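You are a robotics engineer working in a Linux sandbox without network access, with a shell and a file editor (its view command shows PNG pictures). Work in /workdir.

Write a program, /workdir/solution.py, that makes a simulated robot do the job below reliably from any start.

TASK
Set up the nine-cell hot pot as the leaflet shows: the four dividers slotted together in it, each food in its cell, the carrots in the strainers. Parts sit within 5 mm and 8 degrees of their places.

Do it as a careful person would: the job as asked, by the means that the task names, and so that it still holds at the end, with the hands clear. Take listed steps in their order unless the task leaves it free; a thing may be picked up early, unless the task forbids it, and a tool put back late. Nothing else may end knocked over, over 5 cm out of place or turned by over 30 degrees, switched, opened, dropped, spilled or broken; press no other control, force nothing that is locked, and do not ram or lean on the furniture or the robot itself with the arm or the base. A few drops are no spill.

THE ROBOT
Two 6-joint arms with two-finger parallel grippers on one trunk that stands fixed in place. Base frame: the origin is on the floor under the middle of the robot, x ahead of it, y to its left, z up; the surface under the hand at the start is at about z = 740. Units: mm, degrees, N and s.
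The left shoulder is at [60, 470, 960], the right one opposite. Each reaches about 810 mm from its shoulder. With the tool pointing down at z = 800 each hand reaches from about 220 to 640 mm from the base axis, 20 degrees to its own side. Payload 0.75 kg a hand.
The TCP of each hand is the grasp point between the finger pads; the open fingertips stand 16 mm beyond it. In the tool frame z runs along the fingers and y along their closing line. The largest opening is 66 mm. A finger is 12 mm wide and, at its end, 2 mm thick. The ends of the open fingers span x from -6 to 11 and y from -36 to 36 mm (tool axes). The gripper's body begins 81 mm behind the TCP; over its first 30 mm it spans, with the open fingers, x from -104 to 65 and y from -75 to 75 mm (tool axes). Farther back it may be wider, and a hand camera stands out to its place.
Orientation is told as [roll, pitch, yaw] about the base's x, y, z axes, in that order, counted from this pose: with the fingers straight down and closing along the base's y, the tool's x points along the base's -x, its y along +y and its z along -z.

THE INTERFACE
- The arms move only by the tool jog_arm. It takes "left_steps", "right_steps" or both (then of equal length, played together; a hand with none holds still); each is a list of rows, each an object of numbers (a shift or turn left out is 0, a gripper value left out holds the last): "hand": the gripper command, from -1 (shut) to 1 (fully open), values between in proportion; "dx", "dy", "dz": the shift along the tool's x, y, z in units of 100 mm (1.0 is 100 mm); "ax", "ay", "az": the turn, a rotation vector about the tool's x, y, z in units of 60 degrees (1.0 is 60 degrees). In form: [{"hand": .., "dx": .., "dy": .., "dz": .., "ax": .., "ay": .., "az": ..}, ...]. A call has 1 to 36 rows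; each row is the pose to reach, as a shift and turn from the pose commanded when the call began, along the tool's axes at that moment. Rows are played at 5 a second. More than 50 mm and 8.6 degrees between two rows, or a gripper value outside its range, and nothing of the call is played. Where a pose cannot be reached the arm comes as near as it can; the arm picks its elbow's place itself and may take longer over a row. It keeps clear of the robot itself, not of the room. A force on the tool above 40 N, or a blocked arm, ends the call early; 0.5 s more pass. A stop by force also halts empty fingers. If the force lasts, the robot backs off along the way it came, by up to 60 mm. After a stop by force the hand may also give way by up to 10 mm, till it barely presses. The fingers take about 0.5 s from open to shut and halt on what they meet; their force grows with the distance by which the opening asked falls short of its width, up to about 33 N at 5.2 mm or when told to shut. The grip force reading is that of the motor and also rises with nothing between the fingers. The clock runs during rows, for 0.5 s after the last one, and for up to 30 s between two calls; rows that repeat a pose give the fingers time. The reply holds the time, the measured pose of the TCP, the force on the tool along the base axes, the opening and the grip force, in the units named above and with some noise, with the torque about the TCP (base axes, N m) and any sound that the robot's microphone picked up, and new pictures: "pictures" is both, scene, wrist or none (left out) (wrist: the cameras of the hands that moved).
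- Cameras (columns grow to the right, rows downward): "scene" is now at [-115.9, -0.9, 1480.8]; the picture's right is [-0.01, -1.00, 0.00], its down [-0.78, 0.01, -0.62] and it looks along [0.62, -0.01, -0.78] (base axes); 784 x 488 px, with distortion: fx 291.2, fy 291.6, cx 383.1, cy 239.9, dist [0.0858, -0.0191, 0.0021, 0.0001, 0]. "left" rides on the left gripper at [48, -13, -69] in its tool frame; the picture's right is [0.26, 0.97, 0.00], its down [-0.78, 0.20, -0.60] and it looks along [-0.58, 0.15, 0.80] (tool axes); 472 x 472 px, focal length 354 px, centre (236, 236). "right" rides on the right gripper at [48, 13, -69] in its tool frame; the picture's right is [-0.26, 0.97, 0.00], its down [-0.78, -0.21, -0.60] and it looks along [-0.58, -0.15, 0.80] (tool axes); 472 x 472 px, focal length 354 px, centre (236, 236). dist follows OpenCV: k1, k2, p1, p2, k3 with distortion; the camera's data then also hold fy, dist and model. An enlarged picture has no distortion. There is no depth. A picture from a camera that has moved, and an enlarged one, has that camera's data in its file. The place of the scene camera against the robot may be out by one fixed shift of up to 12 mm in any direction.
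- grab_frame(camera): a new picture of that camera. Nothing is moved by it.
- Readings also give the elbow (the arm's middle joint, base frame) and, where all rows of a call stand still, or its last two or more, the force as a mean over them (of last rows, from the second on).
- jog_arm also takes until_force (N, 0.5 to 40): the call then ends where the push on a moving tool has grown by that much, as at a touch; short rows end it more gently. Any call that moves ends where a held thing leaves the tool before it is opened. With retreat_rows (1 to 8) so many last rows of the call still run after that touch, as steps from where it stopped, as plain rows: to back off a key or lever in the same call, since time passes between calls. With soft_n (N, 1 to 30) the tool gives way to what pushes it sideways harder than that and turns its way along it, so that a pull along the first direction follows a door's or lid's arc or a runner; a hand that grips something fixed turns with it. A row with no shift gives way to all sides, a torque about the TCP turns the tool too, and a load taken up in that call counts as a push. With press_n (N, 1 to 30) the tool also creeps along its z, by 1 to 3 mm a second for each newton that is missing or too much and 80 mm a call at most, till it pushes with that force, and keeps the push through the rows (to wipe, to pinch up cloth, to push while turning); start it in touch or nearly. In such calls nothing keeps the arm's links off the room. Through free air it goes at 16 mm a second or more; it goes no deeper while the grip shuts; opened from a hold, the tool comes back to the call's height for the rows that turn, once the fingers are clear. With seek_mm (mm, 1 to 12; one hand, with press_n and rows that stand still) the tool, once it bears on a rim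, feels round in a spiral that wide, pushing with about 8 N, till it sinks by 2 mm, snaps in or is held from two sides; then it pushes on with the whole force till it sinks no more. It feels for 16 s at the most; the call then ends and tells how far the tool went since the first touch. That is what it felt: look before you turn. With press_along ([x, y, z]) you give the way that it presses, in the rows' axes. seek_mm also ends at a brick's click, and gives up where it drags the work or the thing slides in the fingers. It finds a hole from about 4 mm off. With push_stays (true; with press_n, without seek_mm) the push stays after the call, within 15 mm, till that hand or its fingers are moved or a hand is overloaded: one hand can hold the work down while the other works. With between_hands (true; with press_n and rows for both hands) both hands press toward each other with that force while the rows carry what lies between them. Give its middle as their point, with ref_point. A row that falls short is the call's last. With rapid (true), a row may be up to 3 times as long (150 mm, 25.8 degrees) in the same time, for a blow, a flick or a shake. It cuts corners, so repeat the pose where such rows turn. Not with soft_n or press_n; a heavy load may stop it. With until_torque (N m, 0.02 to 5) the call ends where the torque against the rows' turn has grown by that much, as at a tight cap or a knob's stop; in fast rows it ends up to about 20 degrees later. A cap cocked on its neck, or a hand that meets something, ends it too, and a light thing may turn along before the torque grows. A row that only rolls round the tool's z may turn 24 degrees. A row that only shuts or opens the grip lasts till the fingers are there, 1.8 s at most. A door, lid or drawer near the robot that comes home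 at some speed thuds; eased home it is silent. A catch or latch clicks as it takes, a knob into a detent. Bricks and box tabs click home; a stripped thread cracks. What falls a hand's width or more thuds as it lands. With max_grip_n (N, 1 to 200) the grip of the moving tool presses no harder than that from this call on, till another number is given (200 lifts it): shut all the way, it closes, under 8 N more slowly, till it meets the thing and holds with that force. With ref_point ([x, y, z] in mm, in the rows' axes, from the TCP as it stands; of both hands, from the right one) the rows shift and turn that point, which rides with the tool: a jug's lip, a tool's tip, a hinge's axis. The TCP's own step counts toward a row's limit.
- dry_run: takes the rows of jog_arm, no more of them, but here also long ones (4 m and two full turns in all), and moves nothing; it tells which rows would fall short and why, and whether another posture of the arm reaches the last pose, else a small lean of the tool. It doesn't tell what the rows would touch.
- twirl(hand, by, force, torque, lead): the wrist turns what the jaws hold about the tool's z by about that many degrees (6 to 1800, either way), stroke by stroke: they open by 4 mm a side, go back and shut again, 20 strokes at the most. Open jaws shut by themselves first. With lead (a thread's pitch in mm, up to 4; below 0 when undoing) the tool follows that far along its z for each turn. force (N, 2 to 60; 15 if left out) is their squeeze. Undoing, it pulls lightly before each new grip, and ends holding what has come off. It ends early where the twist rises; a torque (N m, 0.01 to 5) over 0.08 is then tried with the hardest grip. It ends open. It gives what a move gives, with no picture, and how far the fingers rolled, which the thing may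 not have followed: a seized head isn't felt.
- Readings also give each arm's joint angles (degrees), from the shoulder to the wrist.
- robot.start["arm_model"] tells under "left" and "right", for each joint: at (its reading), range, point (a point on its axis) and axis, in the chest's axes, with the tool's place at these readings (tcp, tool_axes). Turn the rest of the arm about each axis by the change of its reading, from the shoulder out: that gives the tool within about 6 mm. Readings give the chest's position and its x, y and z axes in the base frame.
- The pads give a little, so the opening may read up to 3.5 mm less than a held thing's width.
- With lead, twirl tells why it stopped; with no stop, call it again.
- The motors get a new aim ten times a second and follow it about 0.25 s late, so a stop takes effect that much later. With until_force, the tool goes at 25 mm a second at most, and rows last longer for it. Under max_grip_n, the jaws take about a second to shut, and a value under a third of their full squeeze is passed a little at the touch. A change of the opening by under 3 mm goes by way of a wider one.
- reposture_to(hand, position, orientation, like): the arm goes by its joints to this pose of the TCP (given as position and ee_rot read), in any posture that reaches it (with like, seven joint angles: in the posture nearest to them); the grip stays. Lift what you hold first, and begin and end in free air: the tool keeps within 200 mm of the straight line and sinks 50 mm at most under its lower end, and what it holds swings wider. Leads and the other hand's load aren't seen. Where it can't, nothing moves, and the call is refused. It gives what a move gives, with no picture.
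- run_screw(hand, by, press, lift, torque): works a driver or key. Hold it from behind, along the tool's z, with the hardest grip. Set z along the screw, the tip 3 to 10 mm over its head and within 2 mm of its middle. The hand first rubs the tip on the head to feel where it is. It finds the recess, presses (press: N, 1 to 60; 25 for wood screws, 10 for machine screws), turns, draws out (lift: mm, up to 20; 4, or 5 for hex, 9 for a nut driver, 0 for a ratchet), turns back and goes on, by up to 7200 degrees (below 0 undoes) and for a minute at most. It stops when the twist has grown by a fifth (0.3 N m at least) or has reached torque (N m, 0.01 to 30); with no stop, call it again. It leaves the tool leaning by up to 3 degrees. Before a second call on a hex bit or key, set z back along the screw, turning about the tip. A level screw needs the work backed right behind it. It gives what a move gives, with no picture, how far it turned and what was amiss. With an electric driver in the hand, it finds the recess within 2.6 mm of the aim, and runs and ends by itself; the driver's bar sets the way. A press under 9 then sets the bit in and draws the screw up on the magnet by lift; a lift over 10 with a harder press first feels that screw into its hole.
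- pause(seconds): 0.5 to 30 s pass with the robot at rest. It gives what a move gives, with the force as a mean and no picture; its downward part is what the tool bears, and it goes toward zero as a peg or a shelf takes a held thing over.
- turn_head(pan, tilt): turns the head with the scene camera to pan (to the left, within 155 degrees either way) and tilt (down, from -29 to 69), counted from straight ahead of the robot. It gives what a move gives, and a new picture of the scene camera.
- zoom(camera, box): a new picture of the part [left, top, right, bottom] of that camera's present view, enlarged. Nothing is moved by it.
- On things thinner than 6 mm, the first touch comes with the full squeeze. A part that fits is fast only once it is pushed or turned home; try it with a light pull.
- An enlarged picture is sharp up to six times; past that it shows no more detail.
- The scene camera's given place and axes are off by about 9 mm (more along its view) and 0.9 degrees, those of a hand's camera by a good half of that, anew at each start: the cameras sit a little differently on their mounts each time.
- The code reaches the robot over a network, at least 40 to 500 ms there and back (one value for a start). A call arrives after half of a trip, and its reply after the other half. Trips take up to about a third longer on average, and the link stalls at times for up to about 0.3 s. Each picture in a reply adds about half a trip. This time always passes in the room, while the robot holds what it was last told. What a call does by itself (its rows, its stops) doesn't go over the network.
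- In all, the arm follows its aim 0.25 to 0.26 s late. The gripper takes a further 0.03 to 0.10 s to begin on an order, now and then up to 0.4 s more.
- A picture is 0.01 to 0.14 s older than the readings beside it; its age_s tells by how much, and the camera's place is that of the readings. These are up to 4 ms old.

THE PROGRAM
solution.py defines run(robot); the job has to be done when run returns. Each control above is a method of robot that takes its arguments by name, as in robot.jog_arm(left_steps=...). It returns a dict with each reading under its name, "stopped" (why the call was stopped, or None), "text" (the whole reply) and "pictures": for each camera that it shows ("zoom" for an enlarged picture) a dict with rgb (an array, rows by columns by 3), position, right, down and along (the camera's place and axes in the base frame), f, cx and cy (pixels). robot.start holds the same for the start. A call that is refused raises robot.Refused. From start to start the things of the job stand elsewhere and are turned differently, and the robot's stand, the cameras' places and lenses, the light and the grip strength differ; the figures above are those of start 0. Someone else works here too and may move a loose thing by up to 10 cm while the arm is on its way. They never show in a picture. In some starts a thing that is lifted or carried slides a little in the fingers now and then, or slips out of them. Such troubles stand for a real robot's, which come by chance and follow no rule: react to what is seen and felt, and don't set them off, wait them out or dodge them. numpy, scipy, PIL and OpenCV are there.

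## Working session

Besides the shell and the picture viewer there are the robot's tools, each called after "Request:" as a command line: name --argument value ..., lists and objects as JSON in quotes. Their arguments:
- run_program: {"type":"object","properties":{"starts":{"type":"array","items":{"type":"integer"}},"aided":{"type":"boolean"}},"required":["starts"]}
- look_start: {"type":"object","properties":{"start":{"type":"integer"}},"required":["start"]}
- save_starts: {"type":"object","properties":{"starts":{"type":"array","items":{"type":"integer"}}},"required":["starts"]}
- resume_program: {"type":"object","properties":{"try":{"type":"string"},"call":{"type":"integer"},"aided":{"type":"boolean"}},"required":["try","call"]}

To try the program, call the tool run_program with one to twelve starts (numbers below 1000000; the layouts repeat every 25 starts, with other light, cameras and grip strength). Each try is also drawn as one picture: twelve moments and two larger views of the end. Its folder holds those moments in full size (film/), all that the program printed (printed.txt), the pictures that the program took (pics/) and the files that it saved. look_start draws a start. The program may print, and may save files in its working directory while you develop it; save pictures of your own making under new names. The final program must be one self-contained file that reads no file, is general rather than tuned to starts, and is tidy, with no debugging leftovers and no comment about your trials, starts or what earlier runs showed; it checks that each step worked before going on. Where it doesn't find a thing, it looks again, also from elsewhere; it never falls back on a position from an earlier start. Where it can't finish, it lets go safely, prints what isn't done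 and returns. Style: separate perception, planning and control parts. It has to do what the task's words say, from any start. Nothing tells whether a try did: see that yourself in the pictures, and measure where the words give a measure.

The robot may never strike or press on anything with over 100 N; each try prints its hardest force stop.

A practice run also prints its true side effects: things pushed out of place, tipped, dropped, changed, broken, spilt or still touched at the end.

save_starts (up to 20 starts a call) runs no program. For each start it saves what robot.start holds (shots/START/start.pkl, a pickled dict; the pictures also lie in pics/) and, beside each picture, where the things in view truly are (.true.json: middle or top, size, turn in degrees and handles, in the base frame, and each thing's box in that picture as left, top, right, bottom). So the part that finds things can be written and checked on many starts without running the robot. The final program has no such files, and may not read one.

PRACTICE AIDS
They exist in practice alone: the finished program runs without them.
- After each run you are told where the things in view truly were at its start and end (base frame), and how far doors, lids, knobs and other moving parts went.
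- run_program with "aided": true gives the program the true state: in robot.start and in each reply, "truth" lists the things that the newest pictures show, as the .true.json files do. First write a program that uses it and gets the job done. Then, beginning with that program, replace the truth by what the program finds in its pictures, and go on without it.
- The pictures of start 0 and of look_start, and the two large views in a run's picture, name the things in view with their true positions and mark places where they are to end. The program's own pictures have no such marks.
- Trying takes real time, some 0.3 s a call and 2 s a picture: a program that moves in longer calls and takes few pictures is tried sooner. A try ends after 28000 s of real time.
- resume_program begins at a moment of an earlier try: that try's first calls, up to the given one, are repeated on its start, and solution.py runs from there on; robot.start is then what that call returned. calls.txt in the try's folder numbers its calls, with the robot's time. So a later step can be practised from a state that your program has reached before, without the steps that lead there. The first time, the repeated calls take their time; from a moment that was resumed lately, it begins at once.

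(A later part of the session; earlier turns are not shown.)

Request:
run_program --starts '[18,19,20,21,22,23]' --aided true

```text
start 18: the program ran to its end; ended at 186 s after 71 calls; force stops 0; side effects: gp divider0 is still touched; picture: runs/024_start18/film.png
truly, at the start (base frame, mm): square pot middle [539.0, 15.0, 772.0], turned -89.0 degrees; slotted divider middle [476.0, 348.0, 777.0], turned 2.0 degrees; slotted divider middle [478.0, 278.0, 777.0], turned 2.0 degrees; slotted divider middle [477.0, 313.0, 777.0], turned 2.0 degrees; slotted divider middle [479.0, 243.0, 777.0], turned 2.0 degrees; strainer middle [748.0, -214.0, 790.0], turned -75.0 degrees; strainer middle [687.0, -330.0, 790.0], turned -84.0 degrees; corn round middle [459.0, -191.0, 756.0], turned -100.0 degrees; corn round middle [526.0, -335.0, 756.0], turned -90.0 degrees; tofu cube middle [530.0, -193.0, 761.0], turned -94.0 degrees; tofu cube middle [599.0, -267.0, 761.0], turned -86.0 degrees; shiitake mushroom middle [457.0, -262.0, 756.0], turned -98.0 degrees; shiitake mushroom middle [597.0, -337.0, 756.0], turned -84.0 degrees; carrot round middle [455.0, -333.0, 756.0], turned -96.0 degrees; carrot round middle [601.0, -196.0, 756.0], turned -88.0 degrees; soup base block middle [528.0, -264.0, 757.0], turned -92.0 degrees
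truly, at the end (base frame, mm): square pot middle [342.0, -6.0, 772.0], turned -89.0 degrees; slotted divider middle [379.0, -6.0, 846.0], turned -90.0 degrees; slotted divider middle [478.0, 278.0, 777.0], turned 2.0 degrees; slotted divider middle [477.0, 313.0, 777.0], turned 2.0 degrees; slotted divider middle [479.0, 243.0, 777.0], turned 2.0 degrees; strainer middle [748.0, -214.0, 790.0], turned -75.0 degrees; strainer middle [687.0, -330.0, 790.0], turned -84.0 degrees; corn round middle [459.0, -191.0, 756.0], turned -100.0 degrees; corn round middle [526.0, -335.0, 756.0], turned -90.0 degrees; tofu cube middle [530.0, -193.0, 761.0], turned -94.0 degrees; tofu cube middle [599.0, -267.0, 761.0], turned -86.0 degrees; shiitake mushroom middle [457.0, -262.0, 756.0], turned -98.0 degrees; shiitake mushroom middle [597.0, -337.0, 756.0], turned -84.0 degrees; carrot round middle [455.0, -333.0, 756.0], turned -96.0 degrees; carrot round middle [601.0, -196.0, 756.0], turned -88.0 degrees; soup base block middle [528.0, -264.0, 757.0], turned -92.0 degrees
Traceback (most recent call last):
  File "solution.py", line 2236, in run
    try: _run(robot)
         ~~~~^^^^^^^
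  File "solution.py", line 2182, in run
    job.work()
    ~~~~~~~~^^
  File "solution.py", line 2154, in work
    while self.step():
          ~~~~~~~~~^^
  File "solution.py", line 2141, in step
    elif not any(self.serve(seat) for seat in due):
             ~~~^^^^^^^^^^^^^^^^^^^^^^^^^^^^^^^^^^
  File "solution.py", line 2141, in <genexpr>
    elif not any(self.serve(seat) for seat in due):
                 ~~~~~~~~~~^^^^^^
  File "solution.py", line 2125, in serve
    self.hands.put(move.arm, move.goal)
    ~~~~~~~~~~~~~~^^^^^^^^^^^^^^^^^^^^^
  File "solution.py", line 1937, in put
    goal = best_goal(self.world, arm, [goal])
  File "solution.py", line 1497, in best_goal
    ways = placings([arm], thing, [Grasp(inverse(arm.grip), arm.width, 0)], goals, world.standing())
                                   ~~~~~^^^^^^^^^^^^^^^^^^^^^^^^^^^^^^^^^
TypeError: Grasp.__new__() missing 1 required positional argument: 'cost'

start 19: the program ran to its end; ended at 179 s after 70 calls; force stops 0; side effects: gp divider0 is still touched; picture: runs/024_start19/film.png
truly, at the start (base frame, mm): square pot middle [546.0, 20.0, 772.0], turned -89.0 degrees; slotted divider middle [573.0, 363.0, 777.0], turned -7.0 degrees; slotted divider middle [564.0, 293.0, 777.0], turned -7.0 degrees; slotted divider middle [568.0, 328.0, 777.0], turned -7.0 degrees; slotted divider middle [560.0, 258.0, 777.0], turned -7.0 degrees; strainer middle [734.0, -205.0, 790.0], turned -106.0 degrees; strainer middle [719.0, -334.0, 790.0], turned -126.0 degrees; corn round middle [451.0, -186.0, 756.0], turned -102.0 degrees; corn round middle [513.0, -332.0, 756.0], turned -92.0 degrees; tofu cube middle [522.0, -191.0, 761.0], turned -96.0 degrees; tofu cube middle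 [588.0, -266.0, 761.0], turned -88.0 degrees; shiitake mushroom middle [447.0, -257.0, 756.0], turned -100.0 degrees; shiitake mushroom middle [584.0, -337.0, 756.0], turned -86.0 degrees; carrot round middle [442.0, -328.0, 756.0], turned -98.0 degrees; carrot round middle [593.0, -195.0, 756.0], turned -90.0 degrees; soup base block middle [517.0, -262.0, 757.0], turned -94.0 degrees
truly, at the end (base frame, mm): square pot middle [331.0, 13.0, 772.0], turned -90.0 degrees; slotted divider middle [368.0, 14.0, 848.0], turned -90.0 degrees; slotted divider middle [564.0, 293.0, 777.0], turned -7.0 degrees; slotted divider middle [568.0, 328.0, 777.0], turned -7.0 degrees; slotted divider middle [560.0, 258.0, 777.0], turned -7.0 degrees; strainer middle [734.0, -205.0, 790.0], turned -106.0 degrees; strainer middle [719.0, -334.0, 790.0], turned -126.0 degrees; corn round middle [451.0, -186.0, 756.0], turned -102.0 degrees; corn round middle [513.0, -332.0, 756.0], turned -92.0 degrees; tofu cube middle [522.0, -191.0, 761.0], turned -96.0 degrees; tofu cube middle [588.0, -266.0, 761.0], turned -88.0 degrees; shiitake mushroom middle [447.0, -257.0, 756.0], turned -100.0 degrees; shiitake mushroom middle [584.0, -337.0, 756.0], turned -86.0 degrees; carrot round middle [593.0, -195.0, 756.0], turned -90.0 degrees; soup base block middle [517.0, -262.0, 757.0], turned -94.0 degrees; food tray middle [517.0, -262.0, 745.0], turned -94.0 degrees
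Traceback (most recent call last):
  File "solution.py", line 2236, in run
    try: _run(robot)
         ~~~~^^^^^^^
  File "solution.py", line 2182, in run
    job.work()
    ~~~~~~~~^^
  File "solution.py", line 2154, in work
    while self.step():
          ~~~~~~~~~^^
  File "solution.py", line 2141, in step
    elif not any(self.serve(seat) for seat in due):
             ~~~^^^^^^^^^^^^^^^^^^^^^^^^^^^^^^^^^^
  File "solution.py", line 2141, in <genexpr>
    elif not any(self.serve(seat) for seat in due):
                 ~~~~~~~~~~^^^^^^
  File "solution.py", line 2125, in serve
    self.hands.put(move.arm, move.goal)
    ~~~~~~~~~~~~~~^^^^^^^^^^^^^^^^^^^^^
  File "solution.py", line 1937, in put
    goal = best_goal(self.world, arm, [goal])
  File "solution.py", line 1497, in best_goal
    ways = placings([arm], thing, [Grasp(inverse(arm.grip), arm.width, 0)], goals, world.standing())
                                   ~~~~~^^^^^^^^^^^^^^^^^^^^^^^^^^^^^^^^^
TypeError: Grasp.__new__() missing 1 required positional argument: 'cost'

start 20: the program ran to its end; ended at 167 s after 72 calls; force stops 0; side effects: gp divider0 is still touched; picture: runs/024_start20/film.png
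truly, at the start (base frame, mm): square pot middle [525.0, 21.0, 772.0], turned -92.0 degrees; slotted divider middle [577.0, 329.0, 777.0], turned -16.0 degrees; slotted divider middle [557.0, 262.0, 777.0], turned -16.0 degrees; slotted divider middle [567.0, 295.0, 777.0], turned -16.0 degrees; slotted divider middle [548.0, 228.0, 777.0], turned -16.0 degrees; strainer middle [717.0, -215.0, 790.0], turned -76.0 degrees; strainer middle [692.0, -319.0, 790.0], turned -95.0 degrees; corn round middle [415.0, -194.0, 756.0], turned -94.0 degrees; corn round middle [496.0, -330.0, 756.0], turned -84.0 degrees; tofu cube middle [486.0, -189.0, 761.0], turned -88.0 degrees; tofu cube middle [562.0, -254.0, 761.0], turned -80.0 degrees; shiitake mushroom middle [420.0, -264.0, 756.0], turned -92.0 degrees; shiitake mushroom middle [567.0, -325.0, 756.0], turned -78.0 degrees; carrot round middle [425.0, -335.0, 756.0], turned -90.0 degrees; carrot round middle [556.0, -183.0, 756.0], turned -82.0 degrees; soup base block middle [491.0, -259.0, 757.0], turned -86.0 degrees
truly, at the end (base frame, mm): square pot middle [340.0, -9.0, 772.0], turned -90.0 degrees; slotted divider middle [378.0, -10.0, 849.0], turned -90.0 degrees; slotted divider middle [557.0, 262.0, 777.0], turned -16.0 degrees; slotted divider middle [567.0, 295.0, 777.0], turned -16.0 degrees; slotted divider middle [548.0, 228.0, 777.0], turned -16.0 degrees; strainer middle [717.0, -215.0, 790.0], turned -76.0 degrees; strainer middle [692.0, -319.0, 790.0], turned -95.0 degrees; corn round middle [415.0, -194.0, 756.0], turned -94.0 degrees; corn round middle [496.0, -330.0, 756.0], turned -84.0 degrees; tofu cube middle [486.0, -189.0, 761.0], turned -88.0 degrees; tofu cube middle [562.0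, -254.0, 761.0], turned -80.0 degrees; shiitake mushroom middle [420.0, -264.0, 756.0], turned -92.0 degrees; shiitake mushroom middle [567.0, -325.0, 756.0], turned -78.0 degrees; carrot round middle [425.0, -335.0, 756.0], turned -90.0 degrees; carrot round middle [556.0, -183.0, 756.0], turned -82.0 degrees; soup base block middle [491.0, -259.0, 757.0], turned -86.0 degrees
Traceback (most recent call last):
  File "solution.py", line 2236, in run
    try: _run(robot)
         ~~~~^^^^^^^
  File "solution.py", line 2182, in run
    job.work()
    ~~~~~~~~^^
  File "solution.py", line 2154, in work
    while self.step():
          ~~~~~~~~~^^
  File "solution.py", line 2141, in step
    elif not any(self.serve(seat) for seat in due):
             ~~~^^^^^^^^^^^^^^^^^^^^^^^^^^^^^^^^^^
  File "solution.py", line 2141, in <genexpr>
    elif not any(self.serve(seat) for seat in due):
                 ~~~~~~~~~~^^^^^^
  File "solution.py", line 2125, in serve
    self.hands.put(move.arm, move.goal)
    ~~~~~~~~~~~~~~^^^^^^^^^^^^^^^^^^^^^
  File "solution.py", line 1937, in put
    goal = best_goal(self.world, arm, [goal])
  File "solution.py", line 1497, in best_goal
    ways = placings([arm], thing, [Grasp(inverse(arm.grip), arm.width, 0)], goals, world.standing())
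                                   ~~~~~^^^^^^^^^^^^^^^^^^^^^^^^^^^^^^^^^
TypeError: Grasp.__new__() missing 1 required positional argument: 'cost'

start 21: the program ran to its end; ended at 178 s after 72 calls; force stops 0; side effects: gp divider0 is still touched; picture: runs/024_start21/film.png
truly, at the start (base frame, mm): square pot middle [573.0, 34.0, 772.0], turned -90.0 degrees; slotted divider middle [517.0, 356.0, 777.0], turned -12.0 degrees; slotted divider middle [502.0, 288.0, 777.0], turned -12.0 degrees; slotted divider middle [510.0, 322.0, 777.0], turned -12.0 degrees; slotted divider middle [495.0, 253.0, 777.0], turned -12.0 degrees; strainer middle [685.0, -204.0, 790.0], turned -102.0 degrees; strainer middle [708.0, -324.0, 790.0], turned -101.0 degrees; corn round middle [450.0, -184.0, 756.0], turned -104.0 degrees; corn round middle [505.0, -333.0, 756.0], turned -94.0 degrees; tofu cube middle [520.0, -192.0, 761.0], turned -98.0 degrees; tofu cube middle [584.0, -270.0, 761.0], turned -90.0 degrees; shiitake mushroom middle [442.0, -255.0, 756.0], turned -102.0 degrees; shiitake mushroom middle [576.0, -341.0, 756.0], turned -88.0 degrees; carrot round middle [435.0, -326.0, 756.0], turned -100.0 degrees; carrot round middle [591.0, -199.0, 756.0], turned -92.0 degrees; soup base block middle [513.0, -262.0, 757.0], turned -96.0 degrees
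truly, at the end (base frame, mm): square pot middle [332.0, -1.0, 772.0], turned -91.0 degrees; slotted divider middle [369.0, -4.0, 844.0], turned -90.0 degrees; slotted divider middle [502.0, 288.0, 777.0], turned -12.0 degrees; slotted divider middle [510.0, 322.0, 777.0], turned -12.0 degrees; slotted divider middle [495.0, 253.0, 777.0], turned -12.0 degrees; strainer middle [685.0, -204.0, 790.0], turned -102.0 degrees; strainer middle [708.0, -324.0, 790.0], turned -101.0 degrees; corn round middle [450.0, -184.0, 756.0], turned -104.0 degrees; corn round middle [505.0, -333.0, 756.0], turned -94.0 degrees; tofu cube middle [520.0, -192.0, 761.0], turned -98.0 degrees; tofu cube middle [584.0, -270.0, 761.0], turned -90.0 degrees; shiitake mushroom middle [442.0, -255.0, 756.0], turned -102.0 degrees; shiitake mushroom middle [576.0, -341.0, 756.0], turned -88.0 degrees; carrot round middle [435.0, -326.0, 756.0], turned -100.0 degrees; carrot round middle [591.0, -199.0, 756.0], turned -92.0 degrees; soup base block middle [513.0, -262.0, 757.0], turned -96.0 degrees
Traceback (most recent call last):
  File "solution.py", line 2236, in run
    try: _run(robot)
         ~~~~^^^^^^^
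  File "solution.py", line 2182, in run
    job.work()
    ~~~~~~~~^^
  File "solution.py", line 2154, in work
    while self.step():
          ~~~~~~~~~^^
  File "solution.py", line 2141, in step
    elif not any(self.serve(seat) for seat in due):
             ~~~^^^^^^^^^^^^^^^^^^^^^^^^^^^^^^^^^^
  File "solution.py", line 2141, in <genexpr>
    elif not any(self.serve(seat) for seat in due):
                 ~~~~~~~~~~^^^^^^
  File "solution.py", line 2125, in serve
    self.hands.put(move.arm, move.goal)
    ~~~~~~~~~~~~~~^^^^^^^^^^^^^^^^^^^^^
  File "solution.py", line 1937, in put
    goal = best_goal(self.world, arm, [goal])
  File "solution.py", line 1497, in best_goal
    ways = placings([arm], thing, [Grasp(inverse(arm.grip), arm.width, 0)], goals, world.standing())
                                   ~~~~~^^^^^^^^^^^^^^^^^^^^^^^^^^^^^^^^^
TypeError: Grasp.__new__() missing 1 required positional argument: 'cost'

start 22: the program ran to its end; ended at 149 s after 72 calls; force stops 0; side effects: none; picture: runs/024_start22/film.png
truly, at the start (base frame, mm): square pot middle [546.0, 25.0, 772.0], turned -90.0 degrees; slotted divider middle [492.0, 341.0, 777.0], turned 11.0 degrees; slotted divider middle [505.0, 273.0, 777.0], turned 11.0 degrees; slotted divider middle [499.0, 307.0, 777.0], turned 11.0 degrees; slotted divider middle [512.0, 238.0, 777.0], turned 11.0 degrees; strainer middle [621.0, -200.0, 790.0], turned -80.0 degrees; strainer middle [668.0, -336.0, 790.0], turned -112.0 degrees; corn round middle [388.0, -187.0, 756.0], turned -100.0 degrees; corn round middle [455.0, -332.0, 756.0], turned -90.0 degrees; tofu cube middle [459.0, -190.0, 761.0], turned -94.0 degrees; tofu cube middle [528.0, -263.0, 761.0],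 turned -86.0 degrees; shiitake mushroom middle [386.0, -258.0, 756.0], turned -98.0 degrees; shiitake mushroom middle [526.0, -334.0, 756.0], turned -84.0 degrees; carrot round middle [384.0, -329.0, 756.0], turned -96.0 degrees; carrot round middle [530.0, -192.0, 756.0], turned -88.0 degrees; soup base block middle [457.0, -261.0, 757.0], turned -92.0 degrees
truly, at the end (base frame, mm): square pot middle [546.0, 25.0, 772.0], turned -90.0 degrees; slotted divider middle [492.0, 341.0, 777.0], turned 11.0 degrees; slotted divider middle [505.0, 273.0, 777.0], turned 11.0 degrees; slotted divider middle [499.0, 307.0, 777.0], turned 11.0 degrees; slotted divider middle [512.0, 238.0, 777.0], turned 11.0 degrees; strainer middle [621.0, -200.0, 790.0], turned -80.0 degrees; strainer middle [668.0, -336.0, 790.0], turned -112.0 degrees; corn round middle [388.0, -187.0, 756.0], turned -100.0 degrees; corn round middle [455.0, -332.0, 756.0], turned -90.0 degrees; tofu cube middle [459.0, -190.0, 761.0], turned -94.0 degrees; tofu cube middle [528.0, -263.0, 761.0], turned -86.0 degrees; shiitake mushroom middle [386.0, -258.0, 756.0], turned -98.0 degrees; shiitake mushroom middle [526.0, -334.0, 756.0], turned -84.0 degrees; carrot round middle [384.0, -329.0, 756.0], turned -96.0 degrees; carrot round middle [530.0, -192.0, 756.0], turned -88.0 degrees; soup base block middle [457.0, -261.0, 757.0], turned -92.0 degrees
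Looking again, as the pot is not where it was.
Looking again, as the pot is not where it was.
Looking again, as the pot is not where it was.
Looking again, as the pot is not where it was.
Looking again, as the pot is not where it was.
Looking again, as the pot is not where it was.
Not done: the lower divider at cell (+0.5, +0); the lower divider at cell (-0.5, +0); the upper divider at cell (+0, -0.5); the upper divider at cell (+0, +0.5); the strainer at cell (+0, +1); the strainer at cell (+0, -1); the tofu at cell (+1, +0); the tofu at cell (-1, +0); the corn at cell (+1, +1); the corn at cell (-1, -1); the soup at cell (+0, +0); the carrot at cell (+0, +1); the carrot at cell (+0, -1); the mushroom at cell (-1, +1); the mushroom at cell (+1, -1).

start 23: the program ran to its end; ended at 151 s after 72 calls; force stops 0; side effects: none; picture: runs/024_start23/film.png
truly, at the start (base frame, mm): square pot middle [572.0, 27.0, 772.0], turned -84.0 degrees; slotted divider middle [521.0, 359.0, 777.0], turned -8.0 degrees; slotted divider middle [512.0, 290.0, 777.0], turned -8.0 degrees; slotted divider middle [516.0, 325.0, 777.0], turned -8.0 degrees; slotted divider middle [507.0, 255.0, 777.0], turned -8.0 degrees; strainer middle [674.0, -196.0, 790.0], turned -95.0 degrees; strainer middle [703.0, -288.0, 790.0], turned -106.0 degrees; corn round middle [428.0, -203.0, 756.0], turned -93.0 degrees; corn round middle [512.0, -338.0, 756.0], turned -83.0 degrees; tofu cube middle [498.0, -196.0, 761.0], turned -87.0 degrees; tofu cube middle [576.0, -260.0, 761.0], turned -79.0 degrees; shiitake mushroom middle [434.0, -274.0, 756.0], turned -91.0 degrees; shiitake mushroom middle [582.0, -331.0, 756.0], turned -77.0 degrees; carrot round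 middle [441.0, -345.0, 756.0], turned -89.0 degrees; carrot round middle [569.0, -190.0, 756.0], turned -81.0 degrees; soup base block middle [505.0, -267.0, 757.0], turned -85.0 degrees
truly, at the end (base frame, mm): square pot middle [572.0, 27.0, 772.0], turned -84.0 degrees; slotted divider middle [521.0, 359.0, 777.0], turned -8.0 degrees; slotted divider middle [512.0, 290.0, 777.0], turned -8.0 degrees; slotted divider middle [516.0, 325.0, 777.0], turned -8.0 degrees; slotted divider middle [507.0, 255.0, 777.0], turned -8.0 degrees; strainer middle [674.0, -196.0, 790.0], turned -95.0 degrees; strainer middle [703.0, -288.0, 790.0], turned -106.0 degrees; corn round middle [428.0, -203.0, 756.0], turned -93.0 degrees; corn round middle [512.0, -338.0, 756.0], turned -83.0 degrees; tofu cube middle [498.0, -196.0, 761.0], turned -87.0 degrees; tofu cube middle [576.0, -260.0, 761.0], turned -79.0 degrees; shiitake mushroom middle [434.0, -274.0, 756.0], turned -91.0 degrees; shiitake mushroom middle [582.0, -331.0, 756.0], turned -77.0 degrees; carrot round middle [441.0, -345.0, 756.0], turned -89.0 degrees; carrot round middle [569.0, -190.0, 756.0], turned -81.0 degrees; soup base block middle [505.0, -267.0, 757.0], turned -85.0 degrees
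Looking again, as the pot is not where it was.
Looking again, as the pot is not where it was.
Looking again, as the pot is not where it was.
Looking again, as the pot is not where it was.
Looking again, as the pot is not where it was.
Looking again, as the pot is not where it was.
Not done: the lower divider at cell (+0.5, +0); the lower divider at cell (-0.5, +0); the upper divider at cell (+0, -0.5); the upper divider at cell (+0, +0.5); the strainer at cell (+0, +1); the strainer at cell (+0, -1); the tofu at cell (+1, +0); the tofu at cell (-1, +0); the corn at cell (+1, +1); the corn at cell (-1, -1); the soup at cell (+0, +0); the carrot at cell (+0, +1); the carrot at cell (+0, -1); the mushroom at cell (-1, +1); the mushroom at cell (+1, -1).
```

```bash
cd /workdir && ls && wc -l src/* && cat src/k_plan.py
```

```text
build.py
dev
pics
runs
shots
solution.py
src
start0
   167 src/a_geometry.py
   105 src/c_shapes.py
   147 src/d_parts.py
   219 src/e_fit.py
    89 src/f_find.py
    96 src/g_calibration.py
    84 src/h_world.py
   269 src/i_sight.py
   372 src/k_plan.py
   233 src/m_control.py
   230 src/n_handling.py
   179 src/p_job.py
  2190 total


# ======================================================================================
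# Planning: the leaflet's layout
# ======================================================================================


class Seat:
    """Where a part belongs, in cells from the pot's middle: ahead, and to the left."""

    def __init__(self, kind, ahead, left, yaw=0):
        self.kind, self.name = kind, f"the {kind} at cell ({ahead:+g}, {left:+g})"
        height = POT_FLOOR + DIVIDER_HEIGHT / 2 * (kind in DIVIDERS) + CUP_FLOOR * (kind == "carrot")
        self.in_pot = flat_pose(ahead * CELL, left * CELL, height, yaw * DEG)

    def place(self, world):
        return world.pot.pose @ self.in_pot

    def occupant(self, world):
        middle = self.place(world)[:3, 3]
        return next((thing for thing in world.standing()
                     if thing.kind == self.kind and np.linalg.norm(thing.position - middle) < 30), None)

    def misfit(self, world):
        """How far its part is off, as a share of what the task allows."""
        thing = self.occupant(world)
        if thing is None:
            return np.inf
        distance, angle = min((gap(thing.pose, place) for place in alike(self.kind, self.place(world))), key=lambda g: g[1])
        return max(distance / 5, (tilt_of(thing.pose) if self.kind in ROUND_FOODS else angle) / (8 * DEG))

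    def builds_on(self, other):
        """Dividers go in one after the other and before all else, and a strainer before its carrot."""
        same_cell = np.allclose(self.in_pot[:2, 3], other.in_pot[:2, 3])
        return SEATS.index(other) < SEATS.index(self) and (other.kind in DIVIDERS or same_cell)

    def is_due(self, world, allowed):
        """Whether its part is to be brought or set right now."""
        if self.kind in DIVIDERS and any(other.occupant(world) for other in SEATS if other.builds_on(self)):
            return False
        return self.misfit(world) > allowed and all(other.occupant(world) for other in SEATS if self.builds_on(other))


SEATS = [Seat("lower divider", 0.5, 0, 90), Seat("lower divider", -0.5, 0, 90),
         Seat("upper divider", 0, -0.5), Seat("upper divider", 0, 0.5),
         Seat("strainer", 0, 1, 90), Seat("strainer", 0, -1, -90),
         Seat("tofu", 1, 0), Seat("tofu", -1, 0), Seat("corn", 1, 1), Seat("corn", -1, -1),
         Seat("soup", 0, 0), Seat("carrot", 0, 1), Seat("carrot", 0, -1),
         Seat("mushroom", -1, 1), Seat("mushroom", 1, -1)]


def alike(kind, place):
    """The poses in which a part looks the same as in this one."""
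    count = 1 if kind == "strainer" else 2 if kind in DIVIDERS else 4
    return [place @ flat_pose(0, 0, 0, 2 * np.pi * k / count) for k in range(count)]


# ======================================================================================
# Planning: keeping clear
# ======================================================================================

TRUNK_FRONT, TRUNK_TOP = 195.0, 838.0


class Prism(typing.NamedTuple):
    """An upright block with rounded corners in a part's frame; hollow if it has a wall."""
    half: tuple
    top: float
    corner: float = 0.0
    at: tuple = (0.0, 0.0)
    wall: float = np.inf

    def distance(self, points):
        """Seen from above."""
        beyond = np.abs(points[:, :2] - self.at) - self.half + self.corner
        outside = np.hypot(*np.maximum(beyond, 0).T) + np.minimum(beyond.max(axis=1), 0) - self.corner
        return np.maximum(outside, -outside - self.wall)


PRISMS = {
    "pot": [Prism((119, 119), POT_RIM, 13, wall=4.8), Prism((119, 119), POT_FLOOR, 13),
            *(Prism((39, 12), 59, at=(0, y)) for y in (-131, 131)),
            *(Prism((6, 4), 55, at=(x, y)) for x in (-CELL / 2, CELL / 2) for y in (-110, 110))],
    "tray": [Prism((TRAY_HALF,) * 2, TRAY_RIM, 13, wall=4), Prism((TRAY_HALF,) * 2, TRAY_FLOOR, 13)],
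    "rack": [Prism(tuple(RACK_HALF), 29)],
    "strainer": [Prism((CUP_RADIUS,) * 2, CUP_HEIGHT + 1.5, CUP_RADIUS, wall=7), Prism((6, 7), 100, 2, (STRAINER_GRIP[0], 0))],
    **{kind: [Prism((DIVIDER_LENGTH / 2, 1), DIVIDER_HEIGHT / 2)] for kind in DIVIDERS},
    **{kind: [Prism((width / 2,) * 2, height, width / 2 if kind in ROUND_FOODS else 2)]
       for kind, (width, height) in FOOD_SIZES.items()}}


def skin(corners, spacing):
    """Points on the faces of a piece that is given by its 2 x 2 x 2 corners."""
    counts = [int(np.linalg.norm(np.diff(corners, axis=k), axis=-1).max() / spacing) + 2 for k in range(3)]
    grid = np.einsum("ai,bj,ck,ijkx->abcx", *(np.linspace((1, 0), (0, 1), count) for count in counts), corners)
    outside = np.ones(counts, bool)
    outside[1:-1, 1:-1, 1:-1] = False
    return grid[outside]


@functools.cache
def hand_points(opening):
    return np.concatenate([skin(piece, 2.5 if piece[..., 2].max() > 0 else 9) for piece in hand_pieces(opening)])


@functools.cache
def part_points(kind):
    if SHAPES[kind].bodies:
        return np.concatenate(SHAPES[kind].bodies)
    return skin(Thing(kind).corners(np.eye(4)).reshape(2, 2, 2, 3), 5)


def rise_needed(points, things, margin):
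    """How far the points must rise to be above all that is under them or beside them within the margin."""
    rise = np.max(np.where(points[:, 0] < TRUNK_FRONT, TRUNK_TOP, TABLE) - points[:, 2])
    points = points[points[:, 2] < TABLE + 110 - rise]
    for thing in things:
        local = carry(inverse(thing.pose), points)
        for prism in PRISMS[thing.kind]:
            low = local[local[:, 2] < prism.top - rise]
            rise = np.max(prism.top - low[prism.distance(low) < margin, 2], initial=rise)
    return rise


def route(world, arm, goal, opening, clearance=14.0):
    """Stations that take a hand and what it holds up, over everything, and down to the goal."""
    start = arm.pose
    points = hand_points(round(max(opening, arm.opening)))[::3]
    if arm.held:
        points = np.r_[points, carry(arm.grip, part_points(arm.held.kind))]
    low = min(start[2, 3], goal[2, 3])
    count = int(gap(start, goal)[0] / 15 + 2 * gap(start, arm.between(start, goal, 0.5))[1] / (8 * DEG)) + 2
    swept = [carry(at_height(arm.between(start, goal, share), low), points) for share in np.linspace(0, 1, count)]
    level = low + rise_needed(np.concatenate(swept), world.standing(), clearance) + clearance
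    return [at_height(end, max(level, end[2, 3])) for end in (start, goal)] + [goal]


def viewpoint(arm, point, yaw, height):
    """A pose at that height from which the hand's camera looks at the point, leaning no more than it must."""
    outward = unit((point - arm.chain.shoulder) * (1, 1, 0))
    for lean in np.arange(0, 45, 5) * DEG:
        tool = tool_pose((0, 0, height), np.arctan2(outward[1], outward[0]) + yaw, outward * np.tan(lean) - Z)
        eye, along = (tool @ arm.mount)[:3, 3], (tool @ arm.mount)[:3, 2]
        tool = shifted(tool, (point - eye - along * min((point[2] - eye[2]) / along[2], 300)) * (1, 1, 0))
        if arm.reaches(tool) and tool[0, 3] > TRUNK_FRONT + 30:
            return tool
    return None


def watchpoint(arm, pot):
    """A pose beside the pot from which one hand's camera sees what the other hand holds over it."""
    side = np.sign(arm.chain.shoulder[1])
    return pot.pose @ tool_pose((0, side * 235, 175), -side * 90 * DEG, (0, -side * 0.6, -1))


# ======================================================================================
# Planning: grasps and moves
# ======================================================================================

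FINGER_GAP, RELEASE_GAP, NUDGE_OPENING, STAND_OFF = 8.0, 1.5, 8.0, 45.0


class Grasp(typing.NamedTuple):
    """The tool's pose in the frame of the thing, the thing's width there, and the fingers' opening as they come."""
    tool: np.ndarray
    width: float
    opening: float
    cost: float


class Move(typing.NamedTuple):
    cost: float
    arm: object
    thing: Thing
    grasp: Grasp
    goal: np.ndarray


def pinches(point, depth, widths, leans, cost=0.0):
    """Grasps with the fingertips depth beyond a point; widths maps yaw to width. They lean about the closing line."""
    def tool(yaw, lean):
        return tool_pose(point, yaw * DEG) @ pose(rotation=turn(Y * lean * DEG)) @ pose(Z * depth - FINGER_TIP)

    return sorted((Grasp(tool(yaw, lean), width, max(width + 2 * FINGER_GAP, 24), cost + (lean / 12) ** 2)
                   for yaw, width in widths.items() for lean in leans), key=lambda grasp: grasp.cost)


@functools.cache
def grasps(kind):
    if kind in DIVIDERS:
        return pinches(Z * (DIVIDER_HEIGHT / 2 - 9), 9, {0: 2, 180: 2}, range(-40, 41, 5))
    if kind == "strainer":
        return pinches(STRAINER_GRIP + Z * 2, 10, {0: 14, 90: 12, 180: 14, 270: 12}, range(-70, 71, 5))
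    width, height = FOOD_SIZES[kind]
    yaws = range(0, 360, 45 if kind in ROUND_FOODS else 90)
    return pinches(Z * max(height - 14, 11.5), 4, dict.fromkeys(yaws, width), range(-35, 36, 5))


@functools.cache
def far_grasps(kind):
    """For a strainer at the end of the arm's reach: the fingertips just get hold of its grip, askew if need be."""
    widths = dict.fromkeys(range(0, 360, 10) if kind == "strainer" else (), 15)
    return pinches(STRAINER_GRIP + Z * 5, 4, widths, range(-70, -44, 2), 12)


def stand_off(tool):
    """Where the hand has a look before it goes there: above, or behind if its camera hangs low."""
    return shifted(tool, STAND_OFF * (Z if tool[2, 0] > 0 else -tool[:3, 2]))


def can_work_at(arm, tool):
    return arm.reaches(tool, 3) and arm.reaches(shifted(tool, Z * 90), 3)


def can_take(arm, grasp, place, things):
    tool = place @ grasp.tool
    return (can_work_at(arm, tool) and arm.reaches(stand_off(tool), 3)
            and rise_needed(carry(tool, hand_points(grasp.opening)), things, 3) < -1.5)


def release_height(tool, width, things, margin=1):
    """How far short of its place a thing must be let go, for the fingers to have room."""
    return max(0.0, rise_needed(carry(tool, hand_points(width + 2 * RELEASE_GAP)), things, margin) + 0.5)


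def approach(thing, goal, things):
    """The height over its goal from which a part is let down, and its step aside from a strainer's handle."""
    strainers = [other for other in things if other.kind == "strainer"]
    rise = rise_needed(carry(goal, part_points(thing.kind)), [other for other in things if other not in strainers], 25)
    aside = sum((-10 * other.pose[:3, 0] for other in strainers if other.covers(goal[:3, 3], 15)), np.zeros(3))
    return max(rise, 10) + 14, aside


def placings(arms, thing, holds, goals, things):
    """The ways to set the thing down at one of the goals with one of the grasps, best first."""
    moves = []
    for arm, goal, grasp in itertools.product(arms, goals, holds):
        tool = goal @ grasp.tool
        if can_work_at(arm, tool):
            drop = release_height(tool, grasp.width, things)
            if drop < (40 if thing.kind in FOOD_SIZES else 1):
                cost = grasp.cost + arm.strain(tool) + (drop + release_height(tool, grasp.width, things, 4)) / 2
                moves.append(Move(cost, arm, thing, grasp, goal))
    return sorted(moves, key=lambda move: move.cost)


def direct_move(thing, ways, things):
    """The best of the ways to set it down whose grasp can be had where the thing stands."""
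    best = None
    for way in ways:
        for k, place in enumerate(alike(thing.kind, thing.pose)):
            cost = way.cost + way.arm.strain(place @ way.grasp.tool) + 3 * (k > 0 and thing.kind in FOOD_SIZES)
            if (best is None or cost < best.cost) and can_take(way.arm, way.grasp, place, things):
                own = inverse(thing.pose) @ place
                best = Move(cost, way.arm, thing, way.grasp._replace(tool=own @ way.grasp.tool), way.goal @ inverse(own))
    return best


def free_spots(world, thing):
    """Places on the bare table, in the scene camera's view, where a part can be set down for a while."""
    things = world.standing([thing])
    disc = np.concatenate([circle(radius, TABLE + 1, 16) for radius in (15, 35)])
    return [(x, y) for x in range(275, 640, 40) for y in range(-320, 380, 40)
            if rise_needed(disc + (x, y, 0), things, 25) < 0]


def takings(arms, thing, holds, things):
    """The ways to get at the thing where it stands, best first."""
    return sorted((Move(grasp.cost + arm.strain(thing.pose @ grasp.tool), arm, thing, grasp, thing.pose)
                   for arm in arms for grasp in holds if can_take(arm, grasp, thing.pose, things)), key=lambda move: move.cost)


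def detour(world, arms, thing, ways):
    """The first of two moves, for a part that has to be set down and taken anew on its way."""
    things = world.standing([thing])
    takes = takings(arms, thing, grasps(thing.kind) + far_grasps(thing.kind), world.standing())[:3]
    options = []
    for (x, y), take, yaw in itertools.product(free_spots(world, thing), takes, range(0, 360, 30)):
        spot = flat_pose(x, y, TABLE, yaw_of(thing.pose) + yaw * DEG)
        if take.arm.chain.reaches(spot @ take.grasp.tool, 20):
            length = np.linalg.norm(spot[:3, 3] - thing.position) + gap(spot, ways[0].goal)[0]
            cost = take.cost + take.arm.strain(spot @ take.grasp.tool) + length / 200 + gap(spot, thing.pose)[1]
            options += [(take._replace(cost=cost + way.cost + way.arm.strain(spot @ way.grasp.tool), goal=spot), way)
                        for way in ways[:6] if way.arm.chain.slack(spot @ way.grasp.tool) > 20]
    for move, way in sorted(options, key=lambda option: option[0].cost):
        if all(can_take(step.arm, step.grasp, move.goal, things) for step in (move, way)):
            return move
    return None


def plan_move(world, arms, seat):
    """The next move toward filling a seat, or None if there is none."""
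    seated = [other.occupant(world) for other in SEATS]
    candidates = [thing for thing in world.standing() if thing.kind == seat.kind and thing not in seated]
    candidates = [seat.occupant(world)] if seat.occupant(world) else candidates
    if not candidates:
        return None
    ways = placings(arms, candidates[0], grasps(seat.kind), [seat.place(world)], world.standing([seat.occupant(world)]))
    moves = [direct_move(thing, ways, world.standing()) for thing in candidates]
    if ways and not any(moves) and seat.kind not in DIVIDERS:
        moves = [detour(world, arms, thing, [way for way in ways if way.arm is arm])
                 for thing in candidates for arm in {way.arm.side: way.arm for way in ways}.values()]
    return min(filter(None, moves), key=lambda move: move.cost, default=None)


def plan_nudge(world, arms, seat):
    """A way to draw a food to its place with the fingertips on its top, as the fingers have no room beside it."""
    thing = seat.occupant(world)
    place = flat_pose(*seat.place(world)[:2, 3], thing.position[2], yaw_of(thing.pose if thing.kind in ROUND_FOODS else world.pot.pose))
    goal = min(alike(thing.kind, place), key=lambda turned: gap(turned, thing.pose)[1])
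    touches = pinches(Z * FOOD_SIZES[thing.kind][1], 0, dict.fromkeys(range(0, 360, 15), 0), range(-20, 21, 5))
    takes = takings(arms, thing, [touch._replace(opening=NUDGE_OPENING) for touch in touches], world.standing([thing]))
    return takes[0]._replace(goal=goal) if takes else None


def best_goal(world, arm, places):
    """The easiest of these places for the part as the hand holds it, turned as suits the hand; None if none will do."""
    thing = arm.held
    turns = (0, 15, 30, 45, 60, 75) if thing.kind in ROUND_FOODS and len(places) == 1 else (0,)
    goals = [goal @ flat_pose(0, 0, 0, yaw * DEG) for place in places for goal in alike(thing.kind, place) for yaw in turns]
    ways = placings([arm], thing, [Grasp(inverse(arm.grip), arm.width, 0)], goals, world.standing())
    return min(ways, key=lambda way: way.cost + np.dot(gap(way.goal, arm.held_pose), (0.005, 8))).goal if ways else None


def plan_put(world, arm, seats=()):
    """Where a part that is already in the hand goes: to one of the seats if it can, else out of the way."""
    thing = arm.held
    for seat in seats:
        if seat.kind == thing.kind and not seat.occupant(world):
            if (goal := best_goal(world, arm, [seat.place(world)])) is not None:
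                return goal
    if thing.kind in DIVIDERS:
        spare = [slot for slot in rack_slots(world.rack.pose) if not world.is_taken(slot, thing.kind)]
    else:
        spare = [flat_pose(x, y, TABLE, yaw_of(arm.held_pose) + yaw * DEG) for x, y in free_spots(world, thing) for yaw in (-40, 0, 40)]
    return best_goal(world, arm, spare)


# ======================================================================================
# Planning: sliding the pot
# ======================================================================================

WORKPLACE = flat_pose(328, -5, TABLE)
POT_OUTLINE = np.concatenate([edge_shape(points).ends[:, 0] for points in (rounded_square(119, 13, 1), rectangle(39, 143, 48))])


def slid(a, b, share):
    return flat_pose(*(a + (b - a) * share)[:3, 3], yaw_of(a) + wrap(yaw_of(b) - yaw_of(a)) * share)


def pot_grasp(arm, places, things):
    """A pinch of the wall on the arm's own side that serves at all these places of the pot."""
    point = np.array([-74, np.sign(arm.chain.shoulder[1]) * POT_WALL, POT_RIM - 10])
    for grasp in pinches(point, 10, {0: 3}, range(-45, 46, 5)):
        if all(can_take(arm, grasp, place, things) for place in places):
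            return grasp
    return None


def plan_slide(world, arms, wanted):
    """The place nearest to the wanted one to which the pot slides freely, and each arm's grasp for that."""
    pot = world.pot
    things = world.standing(world.with_contents(pot))
    options = itertools.product(range(-60, 101, 20), range(-100, 101, 5), (14, 9, 5, 2))
    for x, y, margin in sorted(options, key=lambda o: np.hypot(o[0], o[1]) + 300 / o[2]):
        goal = shifted(wanted, (x, y, 0))
        swept = np.concatenate([carry(slid(pot.pose, goal, share), POT_OUTLINE) for share in np.linspace(0.1, 1, 28)])
        if goal[0, 3] >= WORKPLACE[0, 3] and rise_needed(swept, things, margin) < 0:
            holds = [pot_grasp(arm, (pot.pose, goal), things) for arm in arms]
            if all(holds):
                return goal, holds
    return None, None
```

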